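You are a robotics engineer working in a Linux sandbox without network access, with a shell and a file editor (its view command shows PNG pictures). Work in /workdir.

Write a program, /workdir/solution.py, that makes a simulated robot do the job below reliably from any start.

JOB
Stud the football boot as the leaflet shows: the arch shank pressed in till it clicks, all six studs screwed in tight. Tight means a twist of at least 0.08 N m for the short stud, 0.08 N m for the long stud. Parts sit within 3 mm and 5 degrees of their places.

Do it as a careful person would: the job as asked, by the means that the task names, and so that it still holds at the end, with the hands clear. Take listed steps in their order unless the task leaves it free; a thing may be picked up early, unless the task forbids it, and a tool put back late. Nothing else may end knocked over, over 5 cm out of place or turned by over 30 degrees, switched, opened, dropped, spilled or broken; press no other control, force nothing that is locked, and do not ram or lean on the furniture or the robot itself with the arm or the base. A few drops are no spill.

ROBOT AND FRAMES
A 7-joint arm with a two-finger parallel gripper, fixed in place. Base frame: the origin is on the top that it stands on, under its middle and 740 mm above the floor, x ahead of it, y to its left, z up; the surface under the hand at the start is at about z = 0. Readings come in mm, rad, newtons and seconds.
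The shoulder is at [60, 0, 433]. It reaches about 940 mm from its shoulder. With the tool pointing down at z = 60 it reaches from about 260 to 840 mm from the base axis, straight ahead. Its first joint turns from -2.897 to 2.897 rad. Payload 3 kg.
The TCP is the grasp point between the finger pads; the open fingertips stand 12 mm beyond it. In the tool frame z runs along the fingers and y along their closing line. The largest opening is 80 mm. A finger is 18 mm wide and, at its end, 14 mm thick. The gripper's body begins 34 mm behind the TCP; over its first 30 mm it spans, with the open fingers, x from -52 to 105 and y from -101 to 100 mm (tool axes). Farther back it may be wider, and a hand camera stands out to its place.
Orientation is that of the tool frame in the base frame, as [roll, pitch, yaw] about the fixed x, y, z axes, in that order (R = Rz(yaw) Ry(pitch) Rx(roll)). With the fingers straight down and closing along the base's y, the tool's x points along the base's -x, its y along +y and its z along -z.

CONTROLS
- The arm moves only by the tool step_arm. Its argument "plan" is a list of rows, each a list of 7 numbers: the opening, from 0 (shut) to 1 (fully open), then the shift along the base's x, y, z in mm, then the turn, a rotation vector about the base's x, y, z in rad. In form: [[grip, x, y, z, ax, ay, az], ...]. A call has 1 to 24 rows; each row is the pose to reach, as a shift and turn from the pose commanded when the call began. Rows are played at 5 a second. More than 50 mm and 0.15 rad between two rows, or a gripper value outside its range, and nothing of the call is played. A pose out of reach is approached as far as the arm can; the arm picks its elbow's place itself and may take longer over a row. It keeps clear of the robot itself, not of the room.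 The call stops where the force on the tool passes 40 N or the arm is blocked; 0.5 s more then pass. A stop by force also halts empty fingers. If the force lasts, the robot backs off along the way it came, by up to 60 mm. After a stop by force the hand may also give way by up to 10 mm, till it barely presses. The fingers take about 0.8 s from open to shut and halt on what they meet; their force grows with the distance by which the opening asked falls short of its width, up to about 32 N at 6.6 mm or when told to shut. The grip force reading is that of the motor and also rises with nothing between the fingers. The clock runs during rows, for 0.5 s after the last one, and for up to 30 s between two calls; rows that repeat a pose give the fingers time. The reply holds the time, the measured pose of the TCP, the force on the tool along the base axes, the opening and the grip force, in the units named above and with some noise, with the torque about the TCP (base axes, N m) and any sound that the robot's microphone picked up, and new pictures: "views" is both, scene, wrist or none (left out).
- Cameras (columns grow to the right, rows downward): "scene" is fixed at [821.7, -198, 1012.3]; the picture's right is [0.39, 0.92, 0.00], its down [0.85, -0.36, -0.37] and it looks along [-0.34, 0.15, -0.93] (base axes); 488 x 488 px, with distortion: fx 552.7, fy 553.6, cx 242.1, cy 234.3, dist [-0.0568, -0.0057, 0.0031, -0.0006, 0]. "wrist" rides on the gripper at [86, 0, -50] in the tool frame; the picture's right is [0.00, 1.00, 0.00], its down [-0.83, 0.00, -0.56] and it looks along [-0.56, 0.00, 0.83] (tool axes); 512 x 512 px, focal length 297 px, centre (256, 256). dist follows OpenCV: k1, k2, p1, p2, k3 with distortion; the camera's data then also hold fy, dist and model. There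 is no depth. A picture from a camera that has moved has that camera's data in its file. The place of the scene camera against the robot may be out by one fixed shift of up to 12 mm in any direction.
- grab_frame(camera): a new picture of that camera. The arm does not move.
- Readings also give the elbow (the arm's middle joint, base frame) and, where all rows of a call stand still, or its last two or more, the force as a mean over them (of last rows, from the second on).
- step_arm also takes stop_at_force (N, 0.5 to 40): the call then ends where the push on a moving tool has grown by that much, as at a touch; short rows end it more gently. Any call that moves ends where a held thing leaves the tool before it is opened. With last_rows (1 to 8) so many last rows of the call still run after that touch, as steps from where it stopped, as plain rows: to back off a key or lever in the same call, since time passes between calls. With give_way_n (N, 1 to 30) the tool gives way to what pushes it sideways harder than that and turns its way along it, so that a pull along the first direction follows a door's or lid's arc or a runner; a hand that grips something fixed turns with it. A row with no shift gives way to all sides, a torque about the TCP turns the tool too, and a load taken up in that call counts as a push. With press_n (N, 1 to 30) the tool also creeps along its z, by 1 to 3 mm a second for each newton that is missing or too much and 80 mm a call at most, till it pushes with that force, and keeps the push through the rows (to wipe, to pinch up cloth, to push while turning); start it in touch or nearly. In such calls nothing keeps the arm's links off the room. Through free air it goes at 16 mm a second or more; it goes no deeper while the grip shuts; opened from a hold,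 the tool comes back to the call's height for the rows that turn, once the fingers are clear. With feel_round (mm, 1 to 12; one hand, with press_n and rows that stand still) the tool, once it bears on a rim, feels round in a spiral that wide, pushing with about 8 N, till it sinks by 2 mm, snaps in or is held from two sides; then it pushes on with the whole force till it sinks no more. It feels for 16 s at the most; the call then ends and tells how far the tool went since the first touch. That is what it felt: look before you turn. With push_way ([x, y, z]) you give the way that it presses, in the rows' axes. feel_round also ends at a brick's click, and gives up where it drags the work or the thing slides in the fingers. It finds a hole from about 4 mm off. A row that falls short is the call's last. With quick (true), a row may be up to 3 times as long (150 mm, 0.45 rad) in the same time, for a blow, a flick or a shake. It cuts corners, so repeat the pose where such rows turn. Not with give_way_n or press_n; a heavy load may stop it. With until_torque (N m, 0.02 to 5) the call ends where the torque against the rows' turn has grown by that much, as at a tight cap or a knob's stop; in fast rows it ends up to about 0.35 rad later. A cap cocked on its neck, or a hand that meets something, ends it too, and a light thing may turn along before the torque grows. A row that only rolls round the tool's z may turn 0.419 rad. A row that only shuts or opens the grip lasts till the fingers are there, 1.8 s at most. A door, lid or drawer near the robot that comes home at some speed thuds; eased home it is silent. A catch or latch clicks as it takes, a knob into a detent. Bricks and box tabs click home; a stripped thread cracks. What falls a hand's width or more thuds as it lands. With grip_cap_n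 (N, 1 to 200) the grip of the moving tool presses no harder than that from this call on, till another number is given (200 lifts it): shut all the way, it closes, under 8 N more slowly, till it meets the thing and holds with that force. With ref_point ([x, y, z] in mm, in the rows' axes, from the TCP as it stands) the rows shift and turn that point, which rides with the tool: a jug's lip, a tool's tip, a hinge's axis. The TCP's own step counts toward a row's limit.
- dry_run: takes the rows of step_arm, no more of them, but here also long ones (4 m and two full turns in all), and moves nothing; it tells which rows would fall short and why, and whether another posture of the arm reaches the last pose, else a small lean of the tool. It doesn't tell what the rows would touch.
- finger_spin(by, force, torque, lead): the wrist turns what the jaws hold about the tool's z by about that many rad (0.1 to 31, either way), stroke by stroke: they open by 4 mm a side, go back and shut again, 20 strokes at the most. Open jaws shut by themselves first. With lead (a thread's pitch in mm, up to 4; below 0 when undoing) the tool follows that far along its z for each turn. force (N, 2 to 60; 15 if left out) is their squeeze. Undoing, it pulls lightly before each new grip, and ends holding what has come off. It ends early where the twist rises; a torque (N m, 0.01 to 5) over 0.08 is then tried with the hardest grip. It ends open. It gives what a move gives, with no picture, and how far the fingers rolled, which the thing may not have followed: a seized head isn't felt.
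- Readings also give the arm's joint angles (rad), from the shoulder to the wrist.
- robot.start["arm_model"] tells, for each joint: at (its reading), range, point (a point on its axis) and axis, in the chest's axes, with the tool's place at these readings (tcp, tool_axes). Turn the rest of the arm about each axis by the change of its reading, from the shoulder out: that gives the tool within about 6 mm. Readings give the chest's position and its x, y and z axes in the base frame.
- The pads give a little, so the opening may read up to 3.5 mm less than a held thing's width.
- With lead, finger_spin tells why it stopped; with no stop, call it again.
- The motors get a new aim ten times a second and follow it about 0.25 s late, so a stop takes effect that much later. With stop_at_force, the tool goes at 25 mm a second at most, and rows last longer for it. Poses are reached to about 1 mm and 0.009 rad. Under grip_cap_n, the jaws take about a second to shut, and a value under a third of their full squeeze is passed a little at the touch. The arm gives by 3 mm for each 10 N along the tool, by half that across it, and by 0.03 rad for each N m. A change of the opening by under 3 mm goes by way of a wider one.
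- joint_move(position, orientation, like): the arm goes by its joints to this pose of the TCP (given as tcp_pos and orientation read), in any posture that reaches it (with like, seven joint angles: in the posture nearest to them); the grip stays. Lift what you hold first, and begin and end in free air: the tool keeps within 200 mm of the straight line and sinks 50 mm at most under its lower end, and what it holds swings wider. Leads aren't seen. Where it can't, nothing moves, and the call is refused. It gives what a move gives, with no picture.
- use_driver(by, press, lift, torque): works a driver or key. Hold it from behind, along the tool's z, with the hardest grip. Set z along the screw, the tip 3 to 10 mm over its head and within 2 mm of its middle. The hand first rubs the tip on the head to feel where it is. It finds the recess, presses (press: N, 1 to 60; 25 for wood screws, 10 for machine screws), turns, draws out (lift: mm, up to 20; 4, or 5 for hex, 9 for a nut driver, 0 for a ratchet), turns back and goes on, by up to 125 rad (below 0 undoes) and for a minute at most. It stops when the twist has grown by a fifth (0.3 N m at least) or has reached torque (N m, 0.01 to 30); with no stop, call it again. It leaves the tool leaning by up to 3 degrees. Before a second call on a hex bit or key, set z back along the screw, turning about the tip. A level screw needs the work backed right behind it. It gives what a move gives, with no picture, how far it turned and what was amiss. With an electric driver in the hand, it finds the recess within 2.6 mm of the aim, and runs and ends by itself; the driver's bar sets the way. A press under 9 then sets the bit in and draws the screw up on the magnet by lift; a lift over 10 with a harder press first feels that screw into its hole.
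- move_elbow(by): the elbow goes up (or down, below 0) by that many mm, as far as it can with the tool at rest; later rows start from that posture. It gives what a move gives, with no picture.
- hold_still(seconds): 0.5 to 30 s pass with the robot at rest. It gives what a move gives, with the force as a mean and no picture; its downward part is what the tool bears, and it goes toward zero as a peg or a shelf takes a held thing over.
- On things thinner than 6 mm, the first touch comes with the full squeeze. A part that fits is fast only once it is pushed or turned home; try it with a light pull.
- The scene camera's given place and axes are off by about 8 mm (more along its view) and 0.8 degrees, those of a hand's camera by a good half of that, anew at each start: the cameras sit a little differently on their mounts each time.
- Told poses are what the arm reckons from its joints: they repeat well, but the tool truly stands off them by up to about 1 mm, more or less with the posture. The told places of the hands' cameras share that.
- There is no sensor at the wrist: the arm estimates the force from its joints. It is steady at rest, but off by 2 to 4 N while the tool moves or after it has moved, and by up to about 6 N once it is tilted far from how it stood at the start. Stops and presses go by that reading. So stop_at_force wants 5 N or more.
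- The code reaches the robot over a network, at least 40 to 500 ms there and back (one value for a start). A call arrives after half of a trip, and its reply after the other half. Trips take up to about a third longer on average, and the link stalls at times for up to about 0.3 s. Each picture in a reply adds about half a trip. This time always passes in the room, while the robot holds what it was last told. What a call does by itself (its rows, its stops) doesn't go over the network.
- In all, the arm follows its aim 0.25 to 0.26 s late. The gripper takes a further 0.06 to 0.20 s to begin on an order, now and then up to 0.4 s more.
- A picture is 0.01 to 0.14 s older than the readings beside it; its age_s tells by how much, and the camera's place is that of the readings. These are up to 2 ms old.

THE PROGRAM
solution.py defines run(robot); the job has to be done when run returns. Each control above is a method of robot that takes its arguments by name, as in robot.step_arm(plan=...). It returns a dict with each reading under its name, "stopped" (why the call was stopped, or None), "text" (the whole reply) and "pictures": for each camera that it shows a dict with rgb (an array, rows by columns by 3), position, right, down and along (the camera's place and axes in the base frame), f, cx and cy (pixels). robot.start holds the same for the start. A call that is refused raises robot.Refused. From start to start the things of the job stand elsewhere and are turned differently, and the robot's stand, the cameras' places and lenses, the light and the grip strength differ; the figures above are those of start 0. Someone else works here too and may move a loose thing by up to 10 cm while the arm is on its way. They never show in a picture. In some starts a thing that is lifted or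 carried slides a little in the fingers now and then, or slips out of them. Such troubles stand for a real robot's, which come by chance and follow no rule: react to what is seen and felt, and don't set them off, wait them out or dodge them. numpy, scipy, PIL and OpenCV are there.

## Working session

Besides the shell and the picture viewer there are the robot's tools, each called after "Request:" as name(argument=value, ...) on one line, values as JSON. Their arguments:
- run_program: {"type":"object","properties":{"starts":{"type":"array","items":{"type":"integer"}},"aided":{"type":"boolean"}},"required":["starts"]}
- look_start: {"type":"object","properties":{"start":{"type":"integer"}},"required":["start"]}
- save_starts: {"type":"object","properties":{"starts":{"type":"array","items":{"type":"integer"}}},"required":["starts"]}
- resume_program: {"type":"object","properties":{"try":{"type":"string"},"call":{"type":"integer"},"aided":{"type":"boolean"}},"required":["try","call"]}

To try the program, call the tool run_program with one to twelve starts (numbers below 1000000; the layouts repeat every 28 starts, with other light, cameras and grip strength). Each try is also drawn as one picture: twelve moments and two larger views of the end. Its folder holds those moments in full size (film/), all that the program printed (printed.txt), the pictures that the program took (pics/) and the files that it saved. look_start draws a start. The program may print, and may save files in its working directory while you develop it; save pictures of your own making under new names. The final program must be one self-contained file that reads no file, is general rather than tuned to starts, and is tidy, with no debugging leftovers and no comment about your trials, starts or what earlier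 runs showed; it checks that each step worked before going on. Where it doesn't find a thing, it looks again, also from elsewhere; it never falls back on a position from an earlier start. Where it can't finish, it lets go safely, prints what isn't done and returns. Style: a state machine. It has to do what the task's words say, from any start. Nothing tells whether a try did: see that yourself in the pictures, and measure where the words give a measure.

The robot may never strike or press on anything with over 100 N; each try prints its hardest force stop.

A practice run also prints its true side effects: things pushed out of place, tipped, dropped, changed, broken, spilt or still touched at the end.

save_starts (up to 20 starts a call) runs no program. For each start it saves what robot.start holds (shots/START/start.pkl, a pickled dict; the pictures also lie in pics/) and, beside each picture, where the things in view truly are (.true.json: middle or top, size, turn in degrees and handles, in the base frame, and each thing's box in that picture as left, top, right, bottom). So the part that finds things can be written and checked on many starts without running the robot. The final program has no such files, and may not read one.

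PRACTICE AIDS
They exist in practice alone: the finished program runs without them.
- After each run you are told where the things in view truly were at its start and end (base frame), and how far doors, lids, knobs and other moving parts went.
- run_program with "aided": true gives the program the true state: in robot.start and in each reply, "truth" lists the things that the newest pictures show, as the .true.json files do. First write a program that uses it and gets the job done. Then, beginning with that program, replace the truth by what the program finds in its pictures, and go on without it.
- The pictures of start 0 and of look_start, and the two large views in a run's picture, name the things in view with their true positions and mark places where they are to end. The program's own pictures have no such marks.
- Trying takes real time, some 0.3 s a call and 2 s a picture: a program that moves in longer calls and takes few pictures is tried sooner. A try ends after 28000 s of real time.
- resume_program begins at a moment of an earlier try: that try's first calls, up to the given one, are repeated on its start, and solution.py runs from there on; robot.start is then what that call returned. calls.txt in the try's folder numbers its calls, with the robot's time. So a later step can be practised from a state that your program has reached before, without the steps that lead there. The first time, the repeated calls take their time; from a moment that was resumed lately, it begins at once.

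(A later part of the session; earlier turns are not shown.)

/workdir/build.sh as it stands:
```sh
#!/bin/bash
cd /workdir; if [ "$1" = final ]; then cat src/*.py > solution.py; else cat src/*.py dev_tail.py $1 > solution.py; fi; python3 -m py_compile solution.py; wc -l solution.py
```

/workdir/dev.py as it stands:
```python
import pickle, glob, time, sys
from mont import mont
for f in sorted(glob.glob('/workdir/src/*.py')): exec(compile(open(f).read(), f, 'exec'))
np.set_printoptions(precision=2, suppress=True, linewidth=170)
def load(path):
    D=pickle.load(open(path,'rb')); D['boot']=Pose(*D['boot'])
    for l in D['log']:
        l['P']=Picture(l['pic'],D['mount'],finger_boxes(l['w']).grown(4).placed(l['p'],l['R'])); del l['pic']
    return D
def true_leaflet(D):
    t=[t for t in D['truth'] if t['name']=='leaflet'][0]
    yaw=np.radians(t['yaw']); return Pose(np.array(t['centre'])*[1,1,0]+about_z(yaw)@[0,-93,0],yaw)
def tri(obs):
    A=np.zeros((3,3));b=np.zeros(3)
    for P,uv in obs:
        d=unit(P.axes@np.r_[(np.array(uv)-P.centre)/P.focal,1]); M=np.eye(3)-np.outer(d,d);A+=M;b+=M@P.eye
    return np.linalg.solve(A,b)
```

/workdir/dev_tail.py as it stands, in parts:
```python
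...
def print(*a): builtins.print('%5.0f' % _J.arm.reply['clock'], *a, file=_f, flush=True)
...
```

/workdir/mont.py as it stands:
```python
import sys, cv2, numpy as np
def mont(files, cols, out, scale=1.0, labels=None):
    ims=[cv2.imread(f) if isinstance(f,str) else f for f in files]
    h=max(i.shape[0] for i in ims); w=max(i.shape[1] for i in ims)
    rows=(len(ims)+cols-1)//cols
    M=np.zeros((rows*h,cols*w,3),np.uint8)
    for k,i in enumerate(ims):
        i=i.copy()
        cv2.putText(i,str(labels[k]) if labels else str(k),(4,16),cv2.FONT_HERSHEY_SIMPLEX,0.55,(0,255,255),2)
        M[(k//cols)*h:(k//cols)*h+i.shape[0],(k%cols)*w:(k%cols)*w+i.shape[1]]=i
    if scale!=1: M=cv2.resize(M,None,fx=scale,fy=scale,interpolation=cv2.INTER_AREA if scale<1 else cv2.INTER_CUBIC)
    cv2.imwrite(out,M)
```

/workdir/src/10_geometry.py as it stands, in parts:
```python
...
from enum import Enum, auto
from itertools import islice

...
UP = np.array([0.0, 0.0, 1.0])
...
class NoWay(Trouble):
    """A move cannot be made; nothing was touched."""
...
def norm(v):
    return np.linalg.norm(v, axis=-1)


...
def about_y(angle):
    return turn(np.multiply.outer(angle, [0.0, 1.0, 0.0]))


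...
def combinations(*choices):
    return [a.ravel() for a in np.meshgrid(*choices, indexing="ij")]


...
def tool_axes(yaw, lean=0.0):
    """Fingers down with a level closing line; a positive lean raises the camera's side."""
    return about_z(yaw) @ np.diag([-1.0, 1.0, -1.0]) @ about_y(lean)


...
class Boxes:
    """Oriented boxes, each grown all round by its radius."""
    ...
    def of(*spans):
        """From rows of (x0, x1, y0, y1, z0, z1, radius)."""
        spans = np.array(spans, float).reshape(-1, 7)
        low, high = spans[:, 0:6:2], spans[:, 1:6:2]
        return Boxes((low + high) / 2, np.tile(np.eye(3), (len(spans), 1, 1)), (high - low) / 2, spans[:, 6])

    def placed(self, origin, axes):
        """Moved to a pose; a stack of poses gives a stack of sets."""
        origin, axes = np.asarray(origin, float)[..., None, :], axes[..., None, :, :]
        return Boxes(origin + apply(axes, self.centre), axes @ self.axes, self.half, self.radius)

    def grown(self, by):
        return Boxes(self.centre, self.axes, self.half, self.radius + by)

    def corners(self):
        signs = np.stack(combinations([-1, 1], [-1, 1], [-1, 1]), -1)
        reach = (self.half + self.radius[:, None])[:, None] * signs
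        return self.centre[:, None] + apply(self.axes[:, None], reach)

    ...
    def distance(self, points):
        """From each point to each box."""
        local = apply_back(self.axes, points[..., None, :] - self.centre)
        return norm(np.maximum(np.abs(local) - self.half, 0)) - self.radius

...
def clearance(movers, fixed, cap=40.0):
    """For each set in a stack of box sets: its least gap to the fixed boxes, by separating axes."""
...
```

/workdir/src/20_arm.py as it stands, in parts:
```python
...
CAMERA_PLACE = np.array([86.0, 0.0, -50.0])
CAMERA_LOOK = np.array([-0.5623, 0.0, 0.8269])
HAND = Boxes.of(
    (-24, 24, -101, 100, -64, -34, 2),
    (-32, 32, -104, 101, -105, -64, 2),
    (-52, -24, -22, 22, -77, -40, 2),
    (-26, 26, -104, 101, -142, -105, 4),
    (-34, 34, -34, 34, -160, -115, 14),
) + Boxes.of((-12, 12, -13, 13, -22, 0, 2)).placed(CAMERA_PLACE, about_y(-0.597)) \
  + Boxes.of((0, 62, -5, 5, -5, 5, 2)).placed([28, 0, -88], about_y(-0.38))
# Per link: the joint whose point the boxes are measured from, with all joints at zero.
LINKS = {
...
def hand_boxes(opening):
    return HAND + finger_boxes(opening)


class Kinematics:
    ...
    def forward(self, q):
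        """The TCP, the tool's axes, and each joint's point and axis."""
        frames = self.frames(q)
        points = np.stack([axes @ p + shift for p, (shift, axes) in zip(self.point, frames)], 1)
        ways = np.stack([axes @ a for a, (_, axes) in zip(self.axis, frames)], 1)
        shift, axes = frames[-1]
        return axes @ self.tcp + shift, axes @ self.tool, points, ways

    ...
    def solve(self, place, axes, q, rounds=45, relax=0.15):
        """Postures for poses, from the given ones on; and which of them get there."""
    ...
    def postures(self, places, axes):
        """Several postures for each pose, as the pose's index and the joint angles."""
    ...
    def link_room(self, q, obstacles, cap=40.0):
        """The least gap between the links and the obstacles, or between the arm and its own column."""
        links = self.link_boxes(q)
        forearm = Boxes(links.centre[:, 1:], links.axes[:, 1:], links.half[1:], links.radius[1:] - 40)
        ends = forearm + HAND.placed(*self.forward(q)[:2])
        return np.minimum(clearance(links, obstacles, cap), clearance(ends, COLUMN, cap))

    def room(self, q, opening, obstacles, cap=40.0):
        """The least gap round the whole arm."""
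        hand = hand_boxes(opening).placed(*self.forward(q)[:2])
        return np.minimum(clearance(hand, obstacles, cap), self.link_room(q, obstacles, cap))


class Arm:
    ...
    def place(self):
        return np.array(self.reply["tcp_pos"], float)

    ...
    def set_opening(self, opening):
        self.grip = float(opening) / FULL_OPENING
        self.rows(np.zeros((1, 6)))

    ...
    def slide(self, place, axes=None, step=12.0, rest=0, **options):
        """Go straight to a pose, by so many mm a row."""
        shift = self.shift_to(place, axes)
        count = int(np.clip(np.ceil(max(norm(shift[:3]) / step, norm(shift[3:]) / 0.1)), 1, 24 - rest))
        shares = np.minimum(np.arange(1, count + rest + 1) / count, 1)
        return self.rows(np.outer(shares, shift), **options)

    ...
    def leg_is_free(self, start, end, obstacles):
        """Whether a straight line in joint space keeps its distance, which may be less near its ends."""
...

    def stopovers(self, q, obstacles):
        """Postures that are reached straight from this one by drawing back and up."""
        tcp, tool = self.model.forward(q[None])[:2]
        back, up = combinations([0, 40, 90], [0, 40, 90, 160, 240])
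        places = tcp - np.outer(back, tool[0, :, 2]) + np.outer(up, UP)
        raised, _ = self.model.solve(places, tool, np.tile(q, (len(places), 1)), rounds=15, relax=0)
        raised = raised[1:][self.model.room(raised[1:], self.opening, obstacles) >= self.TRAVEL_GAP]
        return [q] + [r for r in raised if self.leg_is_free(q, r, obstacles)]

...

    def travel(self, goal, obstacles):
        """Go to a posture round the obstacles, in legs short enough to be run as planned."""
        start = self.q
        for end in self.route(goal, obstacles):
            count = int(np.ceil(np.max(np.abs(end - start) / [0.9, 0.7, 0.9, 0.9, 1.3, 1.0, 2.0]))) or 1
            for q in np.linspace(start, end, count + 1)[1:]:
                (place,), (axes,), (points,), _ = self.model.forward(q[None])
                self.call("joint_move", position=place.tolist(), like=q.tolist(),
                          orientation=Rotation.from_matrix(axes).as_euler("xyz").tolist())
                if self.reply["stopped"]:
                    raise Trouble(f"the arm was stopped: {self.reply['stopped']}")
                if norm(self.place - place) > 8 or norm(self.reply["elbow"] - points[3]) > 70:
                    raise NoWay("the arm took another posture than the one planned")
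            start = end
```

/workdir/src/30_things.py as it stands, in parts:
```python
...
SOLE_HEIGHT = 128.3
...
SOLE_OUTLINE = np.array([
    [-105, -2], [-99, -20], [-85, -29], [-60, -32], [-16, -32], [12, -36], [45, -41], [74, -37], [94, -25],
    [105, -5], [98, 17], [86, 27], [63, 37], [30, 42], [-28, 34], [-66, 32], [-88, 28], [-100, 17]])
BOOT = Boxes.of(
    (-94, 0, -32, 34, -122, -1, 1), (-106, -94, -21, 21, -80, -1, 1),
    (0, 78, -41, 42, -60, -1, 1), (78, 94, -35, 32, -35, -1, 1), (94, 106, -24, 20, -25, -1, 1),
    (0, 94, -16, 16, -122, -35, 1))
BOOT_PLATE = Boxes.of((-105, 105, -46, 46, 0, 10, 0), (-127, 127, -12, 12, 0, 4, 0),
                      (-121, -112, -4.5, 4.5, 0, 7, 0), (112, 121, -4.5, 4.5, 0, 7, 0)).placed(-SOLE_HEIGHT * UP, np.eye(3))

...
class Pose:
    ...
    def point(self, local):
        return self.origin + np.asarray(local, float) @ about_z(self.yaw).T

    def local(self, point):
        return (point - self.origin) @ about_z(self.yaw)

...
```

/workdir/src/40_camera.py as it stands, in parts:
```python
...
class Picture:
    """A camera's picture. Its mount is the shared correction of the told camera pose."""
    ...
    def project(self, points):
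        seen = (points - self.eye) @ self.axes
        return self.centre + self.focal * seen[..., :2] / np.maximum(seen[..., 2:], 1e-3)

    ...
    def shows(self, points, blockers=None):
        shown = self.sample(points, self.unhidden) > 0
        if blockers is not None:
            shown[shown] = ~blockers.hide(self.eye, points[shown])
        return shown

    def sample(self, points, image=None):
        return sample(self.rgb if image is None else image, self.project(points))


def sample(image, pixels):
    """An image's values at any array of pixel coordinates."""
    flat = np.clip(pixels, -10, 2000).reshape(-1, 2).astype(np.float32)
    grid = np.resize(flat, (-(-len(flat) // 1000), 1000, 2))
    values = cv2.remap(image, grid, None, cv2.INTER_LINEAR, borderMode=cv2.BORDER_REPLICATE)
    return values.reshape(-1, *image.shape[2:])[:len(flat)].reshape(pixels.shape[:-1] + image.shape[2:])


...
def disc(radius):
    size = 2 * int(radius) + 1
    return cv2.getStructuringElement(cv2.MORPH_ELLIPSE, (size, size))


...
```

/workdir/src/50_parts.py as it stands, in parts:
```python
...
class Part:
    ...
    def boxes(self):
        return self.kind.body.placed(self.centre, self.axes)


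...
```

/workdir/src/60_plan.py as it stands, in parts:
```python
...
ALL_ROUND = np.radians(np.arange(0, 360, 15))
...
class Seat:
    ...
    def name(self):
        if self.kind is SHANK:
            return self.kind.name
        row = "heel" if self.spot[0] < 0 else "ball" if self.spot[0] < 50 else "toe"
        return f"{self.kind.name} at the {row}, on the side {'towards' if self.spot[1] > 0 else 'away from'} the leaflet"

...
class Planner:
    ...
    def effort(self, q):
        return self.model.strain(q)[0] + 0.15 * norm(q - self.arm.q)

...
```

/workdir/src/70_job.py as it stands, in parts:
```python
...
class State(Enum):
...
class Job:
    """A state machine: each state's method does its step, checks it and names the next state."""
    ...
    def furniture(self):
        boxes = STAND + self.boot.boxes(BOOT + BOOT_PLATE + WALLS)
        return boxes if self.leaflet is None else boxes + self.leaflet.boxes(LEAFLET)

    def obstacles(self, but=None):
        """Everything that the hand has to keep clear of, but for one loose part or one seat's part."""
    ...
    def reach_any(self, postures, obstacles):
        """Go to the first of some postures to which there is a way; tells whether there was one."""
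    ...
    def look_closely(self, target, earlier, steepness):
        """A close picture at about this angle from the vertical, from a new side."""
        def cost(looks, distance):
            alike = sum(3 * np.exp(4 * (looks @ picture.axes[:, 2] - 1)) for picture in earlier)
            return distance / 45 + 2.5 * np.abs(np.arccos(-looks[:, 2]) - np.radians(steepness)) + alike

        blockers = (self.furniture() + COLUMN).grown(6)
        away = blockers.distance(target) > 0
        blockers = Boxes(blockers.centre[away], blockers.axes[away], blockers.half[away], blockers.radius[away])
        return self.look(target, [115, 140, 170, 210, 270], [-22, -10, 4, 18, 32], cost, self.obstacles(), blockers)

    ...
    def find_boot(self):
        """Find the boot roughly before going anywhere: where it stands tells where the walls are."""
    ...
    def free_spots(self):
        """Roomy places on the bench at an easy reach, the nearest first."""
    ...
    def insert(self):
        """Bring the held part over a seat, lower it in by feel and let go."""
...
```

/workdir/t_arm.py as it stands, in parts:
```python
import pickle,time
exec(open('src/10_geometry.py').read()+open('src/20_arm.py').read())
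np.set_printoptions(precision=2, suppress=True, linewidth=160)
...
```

View /workdir/tmp/a.png

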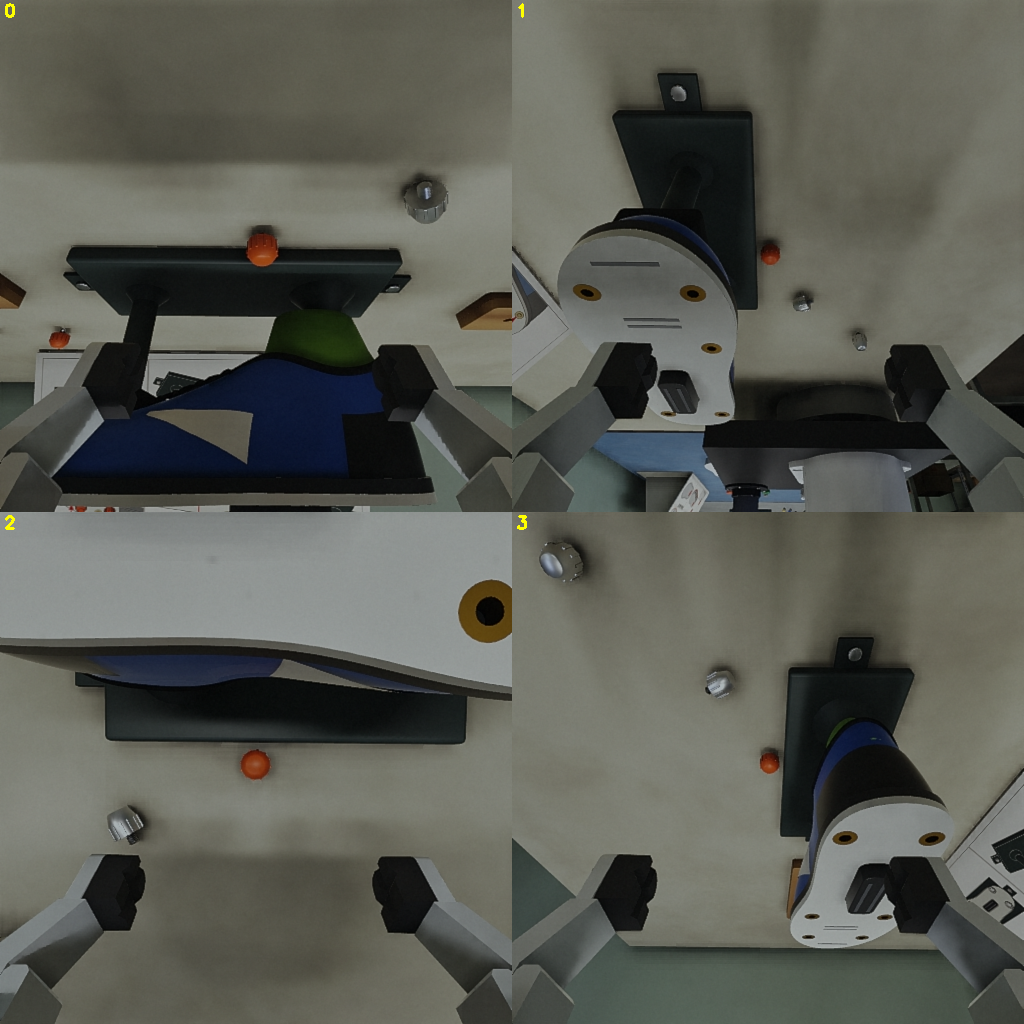

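```bash
cd /workdir && cat > tmp/probe1.py <<'E'

def _probe(self):
    arm=self.arm; b=self.boot; arm.set_opening(0); out=[]
    def go(place,axes):
        i,q=arm.model.postures(place[None],axes[None])
        if not len(q): print('noik'); return False
        obs=self.obstacles(); room=arm.model.link_room(q,obs); q=q[room>10]
        if not len(q): print('noroom'); return False
        return self.reach_any(q[np.argsort(self.planner.effort(q))],obs)
    spot=self.free_spots()[0]; print('spot',spot,b)
    for lean in (0,30,45,55,70,-25,-35,-50,-65):
        for yaw in ALL_ROUND[::3]:
            axes=tool_axes(yaw,np.radians(lean)); low=hand_boxes(0).placed(np.zeros(3),axes).corners()[...,2].min()
            p=spot+(-low+20)*UP
            i,q=arm.model.postures((p-30*UP)[None],axes[None])
            if not len(q) or arm.model.link_room(q,self.obstacles()).max()<12: continue
            if not go(p,axes): continue
            arm.slide(p-14*UP,axes,rest=2); arm.slide(p-38*UP,axes,step=1,stop_at_force=5)
            r=self.robot.hold_still(seconds=0.5)
            print('table',lean,'model',round(-low,1),'z',r['tcp_pos'][2],r['contact_force'],r['moment'],bool(arm.reply['stopped']))
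            out.append(('table',np.array(r['tcp_pos']),arm.axes,r['contact_force'],r['moment'])); arm.slide(p+10*UP,axes,rest=1); break
    for lean in (-26,0):
      for x in (-100,-70,-40,-15,10,40,70,100):
        axes=tool_axes(b.yaw+np.pi/2,np.radians(lean))
        assert b.local(b.origin+axes[:,0])[1]<0
        p=b.point([x,-115,0])*[1,1,0]+28*UP
        if not go(p,axes): continue
        ys=np.arange(-115,-20,1.); P=np.array([b.point([x,y,0])*[1,1,0]+28*UP for y in ys])
        g=clearance(hand_boxes(0).placed(P,np.tile(axes,(len(P),1,1))),b.boxes(BOOT)); k=np.argmax(g<0)
        arm.slide(P[max(k-5,0)],axes,rest=2)
        for _ in range(2):
            if not arm.reply['stopped']: arm.slide(arm.place+b.point([0,24,0])-b.origin,axes,step=1,stop_at_force=5)
        r=self.robot.hold_still(seconds=0.5)
        print('boot',lean,x,'model',ys[k],'at',b.local(np.array(r['tcp_pos'])),r['contact_force'],r['moment'],bool(arm.reply['stopped']))
        arm.slide(p,axes,rest=1)
    return State.FINISH
Job.choose=_probe
E
./build.sh tmp/probe1.py; python3 - <<'E'
import sys; sys.path.insert(0,'/workdir')
from dev import *
import json
for s in range(28):
    S=pickle.load(open(f'/workdir/shots/{s}/start.pkl','rb'))
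    b=find_boot(Picture(S['pictures']['scene'],np.zeros(6)))
    if b is None: print(s,None); continue
    T={}
    for f in glob.glob(f'/workdir/shots/{s}/pics/*.true.json'):
        J=json.load(open(f)); J=J if isinstance(J,list) else J['things']
        for t in J: T[tuple(t['centre'])]=t
    L=[b.local(np.array(c))[:2].round().astype(int).tolist() for c in T]
    print(s,'base',b.local(np.zeros(3))[:2].round(),[l for l in L if abs(l[0])<230 and -220<l[1]<0])
E
```

```text
1507 solution.py
0 base [-493.  -28.] [[-180, -81], [-223, -157]]
1 base [-438. -291.] [[226, -82], [-49, -116], [83, -112]]
2 base [-479.  118.] [[-227, -49], [-156, -107], [-6, -152]]
3 base [ 269. -255.] [[-108, -52], [49, -134], [175, -111], [93, -115]]
4 base [-445. -232.] [[-161, -113], [-23, -108], [73, -102]]
5 base [-489. -233.] [[190, -102], [22, -90], [4, -142]]
6 base [-495. -229.] [[-142, -214], [-35, -89], [103, -113], [54, -57], [-93, -106]]
7 base [-483. -159.] [[2, -169], [-149, -25], [210, -160]]
8 base [-435.  139.] [[-147, -166], [78, -134], [-41, -143]]
9 base [-446. -232.] [[186, -65], [-73, -92]]
10 base [-485. -130.] [[75, -100]]
11 base [-434. -306.] [[112, -5], [163, -68], [47, -138], [-138, -164]]
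12 base [-391. -240.] [[125, -194], [144, -46], [-70, -110]]
13 base [-446. -190.] [[-23, -63], [-100, -101], [-176, -179]]
14 base [-402. -237.] [[-118, -135], [53, -159], [220, -94], [-58, -97], [56, -81]]
15 None
16 base [-436. -163.] [[70, -76], [26, -59], [-57, -128]]
17 None
18 base [-480. -275.] [[-175, -160], [169, -61], [56, -72]]
19 base [-496.  -24.] [[57, -122], [-193, -21]]
20 base [ 268. -291.] [[8, -147]]
21 base [-452. -266.] [[-82, -142], [102, -153], [215, -167], [209, -81]]
22 base [-444. -286.] [[-58, -155]]
23 base [-482.  -31.] [[47, -117], [157, -51], [-180, -13]]
24 base [-465.   86.] [[-49, -53], [-103, -15]]
25 base [-432. -125.] [[-88, -152], [28, -50], [-126, -64], [-107, -19]]
26 base [-481.  -43.] [[93, -150], [166, -65], [126, -204], [-205, -169]]
27 base [-499. -240.] [[26, -115], [-194, -89]]
```

Request:
save_starts(starts=[41,1007])

```text
shots/41: start.pkl, pics/000_scene.true.json, pics/000_wrist.true.json
shots/1007: start.pkl, pics/000_scene.true.json, pics/000_wrist.true.json
```

```bash
cd /workdir && python3 - <<'E'
import json
for s in (13,41,27,1007):
    J=json.load(open(f'shots/{s}/pics/000_scene.true.json')); J=J if isinstance(J,list) else J['things']
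    print(s,[(t['name'][:7],t['centre'],t['tilt']) for t in J])
E
```

```text
13 [('arch sh', [282.0, 277.0, 6.0], 0), ('short s', [707.0, 295.0, 10.0], 0), ('short s', [423.0, 127.0, 10.0], 0), ('short s', [632.0, 296.0, 10.0], 0), ('short s', [827.0, 246.0, 10.0], 0), ('long st', [346.0, 89.0, 9.0], 90), ('long st', [270.0, 11.0, 11.0], 0), ('leaflet', [494.0, 466.0, 133.0], 0), ('short o', [190.0, 225.0, 7.0], 0), ('long oa', [710.0, 185.0, 7.0], 0)]
41 [('arch sh', [282.0, 277.0, 6.0], 0), ('short s', [707.0, 295.0, 10.0], 0), ('short s', [423.0, 127.0, 10.0], 0), ('short s', [632.0, 296.0, 10.0], 0), ('short s', [827.0, 246.0, 10.0], 0), ('long st', [346.0, 89.0, 9.0], 90), ('long st', [270.0, 11.0, 11.0], 0), ('leaflet', [494.0, 466.0, 133.0], 0), ('short o', [190.0, 225.0, 7.0], 0)]
27 [('arch sh', [525.0, 125.0, 6.0], 0), ('short s', [593.0, 356.0, 10.0], 0), ('short s', [538.0, 331.0, 10.0], 0), ('short s', [717.0, 311.0, 10.0], 0), ('long st', [305.0, 151.0, 11.0], 0), ('long st', [221.0, 343.0, 11.0], 0), ('short o', [240.0, 275.0, 7.0], 0)]
1007 [('arch sh', [525.0, 125.0, 6.0], 0), ('short s', [593.0, 356.0, 10.0], 0), ('short s', [538.0, 331.0, 10.0], 0), ('short s', [717.0, 311.0, 10.0], 0), ('long st', [305.0, 151.0, 11.0], 0), ('long st', [221.0, 343.0, 11.0], 0)]
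```

Request:
run_program(starts=[22], aided=true)

```text
start 22: the program ran to its end; ended at 312 s after 171 calls; force stops 0; side effects: none; picture: runs/012_start22/film.png
truly, at the start (base frame, mm): arch shank middle [352.0, 358.0, 6.0], turned -47.0 degrees; short stud middle [386.0, 131.0, 10.0], turned 32.0 degrees; short stud middle [808.0, 220.0, 10.0], turned -73.0 degrees; short stud middle [377.0, 422.0, 10.0], turned -88.0 degrees; short stud middle [763.0, 344.0, 10.0], turned 146.0 degrees; long stud middle [106.0, 369.0, 11.0], turned 171.0 degrees; long stud middle [216.0, 389.0, 11.0], turned 144.0 degrees; long oak holder middle [710.0, 285.0, 7.0], turned 0.0 degrees
truly, at the end (base frame, mm): arch shank middle [352.0, 358.0, 6.0], turned -47.0 degrees; short stud middle [386.0, 131.0, 10.0], turned 32.0 degrees; short stud middle [377.0, 422.0, 10.0], turned -88.0 degrees; short stud middle [763.0, 344.0, 10.0], turned 146.0 degrees; long stud middle [106.0, 369.0, 11.0], turned 171.0 degrees; long stud middle [216.0, 389.0, 11.0], turned 144.0 degrees; long oak holder middle [710.0, 285.0, 7.0], turned 0.0 degrees; leaflet middle [429.0, 553.0, 133.0], turned -2.0 degrees; short oak holder middle [190.0, 325.0, 7.0], turned 0.0 degrees
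```

```bash
cd /workdir && cut -c1-220 runs/012_start22/notes.txt; cat runs/012_start22/printed.txt | head
```

```text
   45 spot [519.94  64.7    0.  ] Pose(origin=array([440.68, 284.97, 127.89]), yaw=np.float64(-0.003386062362778889))
   53 table 0 model 12.0 z 12.0 [-0.7, -0.7, -0.1] [-0.03, 0.08, 0.09] True
   63 table 30 model 14.9 z 14.9 [0.4, 0.8, -1.4] [-0.13, 0.08, 0.07] True
   71 table 45 model 14.8 z 14.9 [1.3, 1.7, -2.5] [-0.33, 0.24, -0.11] True
   79 table 55 model 22.4 z 16.3 [3.2, 1.3, -1.9] [-0.14, 0.52, -0.03] True
   88 table 70 model 37.7 z 33.0 [1.4, 0.5, -4.2] [-0.16, 0.42, 0.08] True
  106 table -25 model 14.7 z 14.5 [-0.8, 0.7, -0.3] [-0.14, -0.1, -0.03] True
  117 table -35 model 22.2 z 15.0 [-1.3, -0.1, 2.7] [-0.17, 0.03, 0.17] True
  132 table -50 model 47.9 z 40.6 [-1.1, 0.8, 5.0] [-0.39, 0.11, 0.06] True
  141 table -65 model 74.5 z 69.5 [-0.7, 0.9, 4.6] [-0.4, 0.16, 0.17] True
  154 boot -26 -100 model -64.0 at [-100.42  -48.31  -99.89] [-0.1, -0.9, 0.9] [0.0, 0.01, -0.06] True
  163 boot -26 -70 model -64.0 at [ -69.8   -55.6  -100.19] [-0.9, 0.3, 1.6] [-0.2, -0.08, 0.0] True
  172 boot -26 -40 model -64.0 at [ -39.3   -55.7  -100.39] [-0.4, -1.4, 3.0] [-0.08, -0.15, 0.21] True
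  183 boot -26 -15 model -73.0 at [ -15.29  -57.22 -100.39] [-0.8, -0.5, 1.4] [-0.19, -0.09, 0.05] True
  194 boot -26 10 model -73.0 at [  10.21  -58.53 -100.49] [-0.5, -1.5, 2.1] [-0.1, -0.02, 0.02] True
  205 boot -26 40 model -73.0 at [  40.91  -58.43 -100.09] [0.5, -2.3, 1.1] [0.02, -0.06, 0.06] True
  217 boot -26 70 model -73.0 at [ 70.11 -55.93 -99.99] [-1.6, -2.0, 0.4] [-0.1, -0.09, 0.12] True
  231 boot -26 100 model -73.0 at [101.67 -45.62 -99.69] [-0.5, -0.8, 1.0] [-0.25, -0.14, 0.11] True
  243 boot 0 -100 model -87.0 at [-99.92 -77.81 -99.89] [-1.1, -0.3, -2.9] [-0.02, 0.03, 0.0] True
  254 boot 0 -70 model -87.0 at [-70.01 -81.81 -99.79] [-1.1, -1.8, -1.4] [0.08, 0.1, -0.02] True
  262 boot 0 -40 model -87.0 at [-40.11 -81.6  -99.89] [-0.2, -1.6, -0.8] [0.18, 0.0, 0.09] True
  271 boot 0 -15 model -95.0 at [-15.4  -84.22 -99.99] [-1.0, -2.5, -1.8] [0.2, -0.25, 0.02] True
  279 boot 0 10 model -95.0 at [  10.51  -87.73 -100.19] [-1.4, -3.3, -1.5] [0.42, -0.26, -0.04] True
  287 boot 0 40 model -95.0 at [ 40.12 -89.83 -99.79] [-0.5, 1.8, -0.2] [-0.28, 0.0, -0.01] True
  296 boot 0 70 model -95.0 at [  70.01  -88.13 -100.69] [-0.7, -1.4, -0.5] [0.21, -0.05, 0.1] True
  307 boot 0 100 model -95.0 at [100.58 -77.83 -99.79] [-1.0, -1.4, -1.4] [-0.02, -0.1, -0.02] True
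  312 Not done: the arch shank.
  312 Not done: the short stud at the ball, on the side towards the leaflet.
  312 Not done: the short stud at the toe, on the side towards the leaflet.
  312 Not done: the short stud at the ball, on the side away from the leaflet.
  312 Not done: the short stud at the toe, on the side away from the leaflet.
  312 Not done: the long stud at the heel, on the side towards the leaflet.
  312 Not done: the long stud at the heel, on the side away from the leaflet.
  312 END done 0 troubles 0 surveys 1 real 134 cpu 23
```

```bash
cd /workdir && cat > t14.py <<'E'
from dev import *
xs,ys,zs=np.arange(-130,131,2.),np.arange(-56,57,2.),np.arange(14,121,8.)
V=np.stack(np.meshgrid(xs,ys,zs,indexing='ij'),-1)-SOLE_HEIGHT*UP
votes=np.zeros(V.shape[:3]); seen=np.zeros(V.shape[:3])
for f in sorted(glob.glob('runs/009*/log.pkl')+glob.glob('runs/010*/log.pkl')):
    D=load(f); b=D['boot']; W=b.point(V)
    for l in D['log']:
        P=l['P']
        if norm(P.eye-b.origin)>330 or l['name']=='hold': continue
        rgb=cv2.GaussianBlur(P.rgb,(0,0),0.8); lv=np.log(rgb+12)
        g=rgb.mean(-1); ref=np.percentile(g,65)
        bench=(g>0.55*ref)&(lv[...,2]-lv[...,0]<0.1)&(lv[...,1]-lv[...,2]<0.45)
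        sole=cv2.fillPoly(np.zeros(g.shape,np.uint8),[P.project(b.point(np.pad(SOLE_OUTLINE*1.05,((0,0),(0,1))))).astype(np.int32)],1)
        sole=cv2.dilate(sole,disc(8))
        if ((b.point(np.pad(SOLE_OUTLINE,((0,0),(0,1))))-P.eye)@P.axes[:,2]).min()<10: continue
        ok=P.shows(W)&(((W-P.eye)@P.axes[:,2])>20)
        votes+=ok*(P.sample(W,(bench&(sole==0)).astype(np.float32))>0.9); seen+=ok
    del D
ims=[];lab=[]
for k,z in enumerate(zs):
    r=(votes[:,:,k]/np.maximum(seen[:,:,k],1)).T[::-1]
    im=cv2.applyColorMap((np.clip(r*12,0,1)**0.5*255).astype(np.uint8),cv2.COLORMAP_JET); im=cv2.resize(im,None,fx=4,fy=4,interpolation=cv2.INTER_NEAREST)
    cv2.polylines(im,[np.round(np.c_[(SOLE_OUTLINE[:,0]+131)*2,(57-SOLE_OUTLINE[:,1])*2]).astype(np.int32)],True,(255,255,255),1)
    ims.append(im); lab.append('z%d'%z)
mont(ims,2,'tmp/a.png',1,lab)
E
python3 t14.py
```

```text
(no output)
```

View /workdir/tmp/a.png

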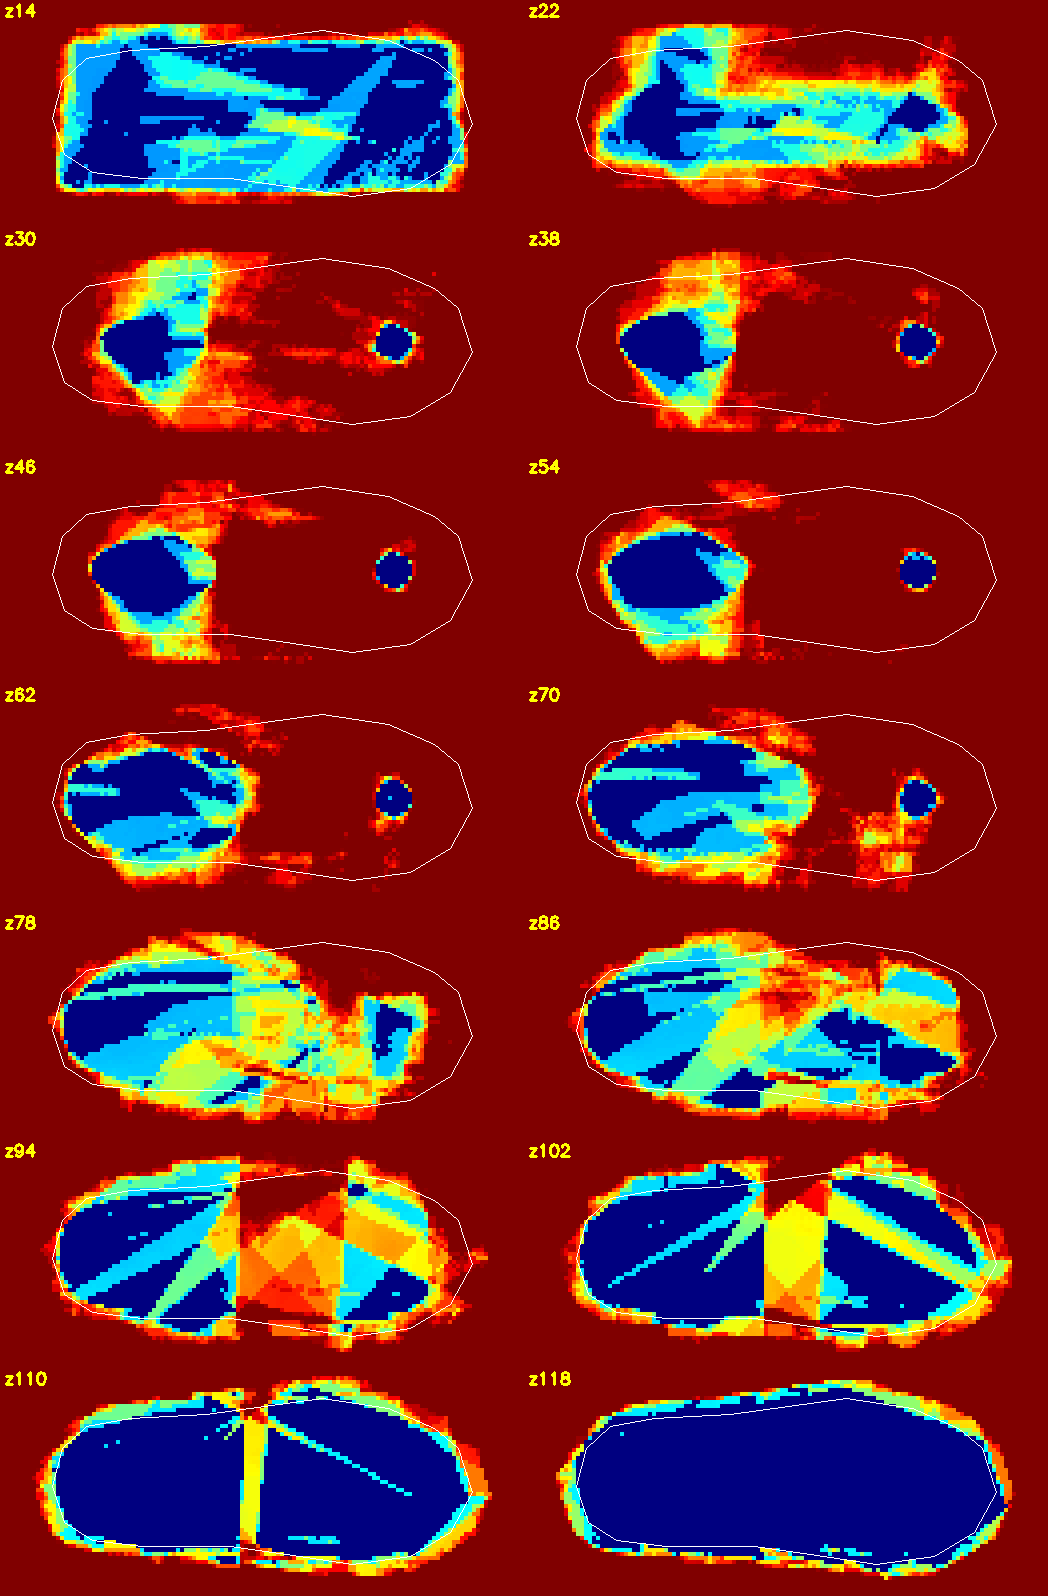

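```bash
cd /workdir && grep -E "spin|regrip|depth|felt|insert|hold error|press" runs/010_start27/notes.txt | cut -c1-170; grep -n "finger_spin" runs/010_start27/calls.txt | head -20; sed -n 1,5p runs/010_start27/calls.txt; python3 - <<'E'
import sys; sys.path.insert(0,'/workdir')
from dev import *
D=load('/workdir/runs/010_start27/log.pkl'); print(D['boot'])
l=D['log'][-1]; print(l['name'],[(t['name'],t['centre'],t['yaw'],t['tilt']) for t in l['truth']])
E
```

```text
  106   true hold error [ 0.1  -0.76 -1.03] tilt 0
  162   true hold error [-0.47  0.91  0.  ] tilt 0
  162 insert [-27.2    0.95   0.  ] [ 0.28  0.28  0.22  2.5  -0.17  0.37 -2.49]
  168 HEARD ['slide', 'insert', 'run'] ['heard: snap']
  171 depth 3.589117307659251 [0.42 0.48] [1.9, 0.9, -0.3] stopped in row 9: the force on the tool changed by as much as was asked; the commanded pose now lies on the row
  187 press 20.41088269234075 [-4.2, -3.2, 15.2] False True
  309   true hold error [0.41 0.   0.3 ] tilt 0
  309 insert [26. 27.  0.] [ 0.52  0.39 -0.    2.3  -0.    0.45 -1.31]
  313 depth 1.0891173076592509 [0.22 0.73] [-0.2, 0.5, 1.5] stopped in row 8: the force on the tool changed by as much as was asked; the commanded pose now lies on the ro
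  328 regrip [ 0.02  0.33 -0.19] 16.5 [2.6, 0.9, 0.7]
  391 spin [ 0.02  0.43 -3.49] None ['fingers rolled: 19.199', 'strokes: 7'] 390.7
  460 spin [ 0.42  0.53 -5.69] the twist at the wrist rose to the torque asked for ['fingers rolled: 14.137', 'strokes: 7'] 459.7
  506   true hold error [0.29 0.2  0.3 ] tilt 1
  506 insert [73.15 21.05  0.  ] [ 0.47  0.47 -0.    2.16  0.    0.51 -2.67]
  513 depth 1.1891173076592452 [-0.13  0.37] [1.1, 2.5, 0.4] stopped in row 7: the force on the tool changed by as much as was asked; the commanded pose now lies on the r
  527 regrip [-0.23  0.37  0.61] 16.5 [1.5, 2.2, 1.5]
  591 spin [-0.03  0.17 -2.59] None ['fingers rolled: 20.769', 'strokes: 7'] 591.1
  652 spin [-0.03  0.87 -4.79] None ['fingers rolled: 15.708', 'strokes: 6'] 651.5
  674 spin [ 0.07  0.67 -5.59] the twist at the wrist rose to the torque asked for ['fingers rolled: 0.733', 'strokes: 2'] 674.2
183:183 390.7 s finger_spin
184:184 459.7 s finger_spin
225:225 591.1 s finger_spin
226:226 651.5 s finger_spin
227:227 674.2 s finger_spin
1 0.1 s grab_frame
2 0.5 s grab_frame
3 3.2 s step_arm
4 5.5 s joint_move
5 5.7 s grab_frame
Pose(origin=array([489.78, 234.97, 128.09]), yaw=np.float64(7.55573281762653e-05))
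close [('arch shank', [463.0, 236.0, 130.0], 180.0, 0), ('short stud', [516.0, 262.0, 132.0], -11.0, 0), ('short stud', [412.0, 292.0, 10.0], -47.0, 0), ('short stud', [538.0, 331.0, 10.0], -124.0, 0), ('short stud', [563.0, 256.0, 131.0], -159.0, 0), ('long stud', [305.0, 151.0, 11.0], 8.0, 0), ('long stud', [221.0, 343.0, 11.0], -51.0, 0), ('leaflet', [363.0, 501.0, 133.0], -2.0, 0), ('short oak holder', [240.0, 275.0, 7.0], 0.0, 0), ('long oak holder', [760.0, 235.0, 7.0], 0.0, 0)]
```

```bash
cd /workdir && cat > solution.py <<'E'
import numpy as np
def run(robot):
    def see(tag):
        o=robot.grab_frame(camera='wrist'); p=np.array(robot.hold_still(seconds=0.5)['tcp_pos'])
        T=[t for t in o['truth'] if t['name']=='short stud']; t=min(T,key=lambda t:np.linalg.norm(t['centre']-p)) if T else None
        print(tag,p,t and (t['centre'],t['yaw'],t['foot_top_z']))
    g=robot.start['gripper_width']/80
    see('start')
    robot.step_arm(plan=[[g,0,0,2.5,0,0,0]]*3)
    for t in (0.13,0.13,0.13,0.18,0.25,0.35,0.5,0.7):
        o=robot.finger_spin(by=8,lead=0.8,torque=t)
        print(t,o['stopped'],[l for l in o['text'].split('\n') if l.split(':')[0] in('fingers rolled','strokes','heard','moment','grip_force')],o['clock'])
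        see('after')
    print(o['text']); print(o.keys())
E
```

```text
(no output)
```

Request:
resume_program(try="010_start27", call=184, aided=true)

```text
start 27: the program ran to its end; ended at 745 s after 27 calls; force stops 0; side effects: none; picture: runs/013_start27/film.png
truly, at the start (base frame, mm): arch shank middle [525.0, 125.0, 6.0], turned 43.0 degrees; short stud middle [593.0, 356.0, 10.0], turned 131.0 degrees; short stud middle [538.0, 331.0, 10.0], turned -124.0 degrees; short stud middle [717.0, 311.0, 10.0], turned -161.0 degrees; long stud middle [305.0, 151.0, 11.0], turned 8.0 degrees; long stud middle [221.0, 343.0, 11.0], turned -51.0 degrees; short oak holder middle [240.0, 275.0, 7.0], turned 0.0 degrees
truly, at the end (base frame, mm): arch shank middle [463.0, 236.0, 130.0], turned 180.0 degrees; short stud middle [516.0, 262.0, 131.0], turned 130.0 degrees; short stud middle [538.0, 331.0, 10.0], turned -124.0 degrees; short stud middle [717.0, 311.0, 10.0], turned -161.0 degrees; long stud middle [305.0, 151.0, 11.0], turned 8.0 degrees; long oak holder middle [760.0, 235.0, 7.0], turned 0.0 degrees; leaflet middle [363.0, 501.0, 133.0], turned -2.0 degrees; short oak holder middle [240.0, 275.0, 7.0], turned 0.0 degrees
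start [516.1 262.3 140.6] ([516.0, 262.0, 132.0], -11.0, [122.0, 142.0])
0.13 the twist at the wrist rose to the torque asked for ['moment: [0.04, 0.39, -0.07]', 'grip_force: 0.0', 'fingers rolled: 3.787', 'strokes: 4'] 488.4
after [515.8 262.5 142.6] ([516.0, 262.0, 131.0], 130.0, [122.0, 141.0])
0.13 the twist at the wrist rose to the torque asked for ['moment: [-0.02, 0.25, -0.16]', 'grip_force: 0.1', 'fingers rolled: 0.035', 'strokes: 2'] 502.4
after [515.9 262.5 142.5] ([516.0, 262.0, 131.0], 130.0, [122.0, 141.0])
0.13 the twist at the wrist rose to the torque asked for ['moment: [0.08, 0.36, -0.2]', 'grip_force: 0.1', 'fingers rolled: 0.035', 'strokes: 2'] 516.5
after [516.3 262.5 142.4] ([516.0, 262.0, 131.0], 130.0, [122.0, 141.0])
0.18 None ['moment: [-0.26, 0.41, -0.03]', 'grip_force: 0.0', 'fingers rolled: 7.994', 'strokes: 7'] 576.0
after [516.2 261.7 143.9] ([516.0, 262.0, 131.0], 130.0, [122.0, 141.0])
0.25 None ['moment: [-0.13, 0.13, -0.14]', 'grip_force: 0.2', 'fingers rolled: 7.994', 'strokes: 4'] 611.3
after [516.6 262.5 143.4] ([516.0, 262.0, 131.0], 130.0, [122.0, 141.0])
0.35 None ['moment: [-0.13, 0.37, -0.13]', 'grip_force: 0.1', 'fingers rolled: 7.994', 'strokes: 4'] 645.2
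after [516.1 261.9 143.9] ([516.0, 262.0, 131.0], 130.0, [122.0, 141.0])
0.5 it turns too hard, or the strokes slip, at about 0.44 N m ['moment: [-0.13, 0.22, -0.08]', 'grip_force: 0.0', 'fingers rolled: 4.66', 'strokes: 7'] 703.0
after [516.1 262.1 144.3] ([516.0, 262.0, 131.0], 131.0, [122.0, 141.0])
0.7 None ['moment: [-0.24, 0.21, 0.04]', 'grip_force: 0.0', 'fingers rolled: 7.994', 'strokes: 4'] 743.1
after [516.  261.9 143.7] ([516.0, 262.0, 131.0], 130.0, [122.0, 141.0])
clock: 743.1
tcp_pos: [516.0, 261.9, 143.7]
orientation: [-3.135, -0.026, -2.587]
contact_force: [0.2, 0.6, 0.2]
mean force: [-0.18, 0.94, 0.32]
moment: [-0.24, 0.21, 0.04]
gripper_width: 27.6
grip_force: 0.0
joint angles: [0.464, 0.48, 0.051, 2.265, -0.075, 0.424, 0.023]
elbow: [253.9, 101.9, 675.1]
chest position: [0.0, -0.0, 433.1]
chest axes: [[1.0, 0.0, 0.0], [0.0, 1.0, 0.0], [0.0, 0.0, 1.0]]
fingers rolled: 7.994
strokes: 4
dict_keys(['stopped', 'text', 'clock', 'tcp_pos', 'orientation', 'contact_force', 'mean force', 'moment', 'gripper_width', 'grip_force', 'joint angles', 'elbow', 'chest position', 'chest axes', 'fingers rolled', 'strokes', 'truth', 'pictures'])
```

```bash
cd /workdir && df -h . | tail -1 && python3 - <<'E'
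import re
def sub(path,a,b,cnt=1):
    s=open(path).read(); assert a in s,(path,a[:50]); open(path,'w').write(s.replace(a,b,cnt))
s=open('src/20_arm.py').read()
i=s.index('HAND = Boxes.of('); j=s.index('# Per link')
s=s[:i]+'''HAND = Boxes.of(
    (-23, 23, -100, 100, -64, -35, 1),
    (-31, 31, -103, 100, -105, -64, 1),
    (-52, -24, -21, 21, -77, -45, 0),
    (-26, 26, -104, 101, -142, -105, 2),
    (-34, 34, -34, 34, -160, -115, 14),
) + Boxes.of((-8, 8, -13, 13, -34, -1, 0)).placed(CAMERA_PLACE, about_y(-0.597)) \\
  + Boxes.of((0, 62, -5, 5, -5, 5, 2)).placed([28, 0, -88], about_y(-0.38))
'''+s[j:]
i=s.index('    def stopovers'); j=s.index('    def travel')
s=s[:i]+'''    def ways_out(self, q, obstacles):
        """Chains of postures that lead on from this one by drawing back and up."""
        tcp, tool = self.model.forward(q[None])[:2]
        back, up = combinations([0, 40, 90], [0, 40, 90, 160, 240])
        places = tcp - np.outer(back, tool[0, :, 2]) + np.outer(up, UP)
        raised, _ = self.model.solve(places, tool, np.tile(q, (len(places), 1)), rounds=15, relax=0)
        raised = raised[1:][self.model.room(raised[1:], self.opening, obstacles) >= self.TRAVEL_GAP]
        return [[q]] + [[q, r] for r in raised if self.leg_is_free(q, r, obstacles)]

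    def route(self, goal, obstacles):
        """A short chain of postures from here to the goal, grown from both ends."""
        start = self.q
        if self.leg_is_free(start, goal, obstacles):
            return [goal]
        trees = self.ways_out(start, obstacles), self.ways_out(goal, obstacles)
        pairs = sorted(product(*trees), key=lambda pair: norm(pair[0][-1] - start) + norm(pair[1][-1] - goal))
        for out, back in pairs[1:80]:
            if self.leg_is_free(out[-1], back[-1], obstacles):
                return out[1:] + back[::-1]
        for attempt in range(400):
            a, b = (tree[self.random.integers(len(tree))][-1] for tree in trees)
            via = a + (b - a) * self.random.uniform() + self.random.normal(0, 0.15 + attempt / 800, 7)
            via = np.clip(via - [0, 0.2, 0, 0, 0, 0, 0], self.model.low, self.model.high)
            if via[3] < 0.55 or self.model.room(via[None], self.opening, obstacles)[0] < self.TRAVEL_GAP:
                continue
            out, back = (next((chain + [via] for chain in sorted(tree, key=lambda chain: norm(chain[-1] - via))[:3]
                               if self.leg_is_free(chain[-1], via, obstacles)), None) for tree in trees)
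            if out and back:
                return out[1:] + back[-2::-1]
            for tree, chain in zip(trees, (out, back)):
                tree += [chain] if chain else []
        raise NoWay("there is no free way for the arm")

'''+s[j:]
open('src/20_arm.py','w').write(s)
sub('src/10_geometry.py','import islice','import islice, product')
sub('src/10_geometry.py','''    def grown(self, by):''','''    def only(self, which):
        return Boxes(self.centre[..., which, :], self.axes[..., which, :, :], self.half[which], self.radius[which])

    def grown(self, by):''')
sub('src/20_arm.py','''        forearm = Boxes(links.centre[:, 1:], links.axes[:, 1:], links.half[1:], links.radius[1:] - 40)
        ends = forearm + HAND''','''        ends = links.only(slice(1, None)).grown(-40) + HAND''')
s=open('src/30_things.py').read()
i=s.index('BOOT = Boxes.of('); j=s.index('BOOT_PLATE')
s=s[:i]+'''BOOT = Boxes.of(
    (-105, -98, -17, 17, -20, 0, 0), (-98, -88, -26, 27, -20, 0, 0), (-88, -10, -32, 34, -20, 0, 0),
    (-10, 76, -41, 42, -26, 0, 0), (76, 90, -36, 31, -24, 0, 0), (90, 105, -24, 21, -18, 0, 0),
    (-78, 0, -6, 8, -50, -24, 24), (0, 78, -21, 22, -40, -14, 12),
    (-62, -48, -2, 2, -100, -70, 23), (60, 70, -5, 5, -120, -40, 5))
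'''+s[j:]
open('src/30_things.py','w').write(s)
sub('src/70_job.py','''        away = blockers.distance(target) > 0
        blockers = Boxes(blockers.centre[away], blockers.axes[away], blockers.half[away], blockers.radius[away])
''','''        blockers = blockers.only(blockers.distance(target) > 0)
''')
E
grep -n "first = self.holders" -A6 src/70_job.py
cat > tmp/collect.py <<'E'

def _collect(self):
    print('cands',[(p.kind.name[:2],p.centre[:2].round().tolist(),round(float(p.fit),2)) for p in self.loose])
    truth={}
    for l in self.robot.log:
        for t in l['truth']:
            if t['name'] in ('short stud','long stud','arch shank'): truth[tuple(t['centre'])]=t
    pickle.dump([(p.kind.name,p.centre,p.axes,p.fit) for p in self.loose],open('cands.pkl','wb'))
    todo=[p for p in self.loose if any(t['name']==p.kind.name and norm(np.array(c)[:2]-p.centre[:2])<15 for c,t in truth.items())]
    todo+=[p for p in self.loose if p not in todo][:1]
    for p in todo:
        self.part=p; pictures=[]
        for steepness in (55,50,10,45): pictures+=self.look_closely(p.centre,pictures,steepness)
    self.seats=[]
    return State.END
Job.choose=_collect
E
./build.sh tmp/collect.py
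```

```text
/dev/vda        252G  2.1G   80G   3% /
143:        first = self.holders is None
144-        if first:
145-            self.boot, _ = calibrate(pictures, self.boot, self.mount)
146-        self.leaflet = find_leaflet(pictures, self.boot) or self.leaflet
147-        if self.leaflet is None:
148-            raise Trouble("the leaflet was not found")
149-        if first:
1493 solution.py
```

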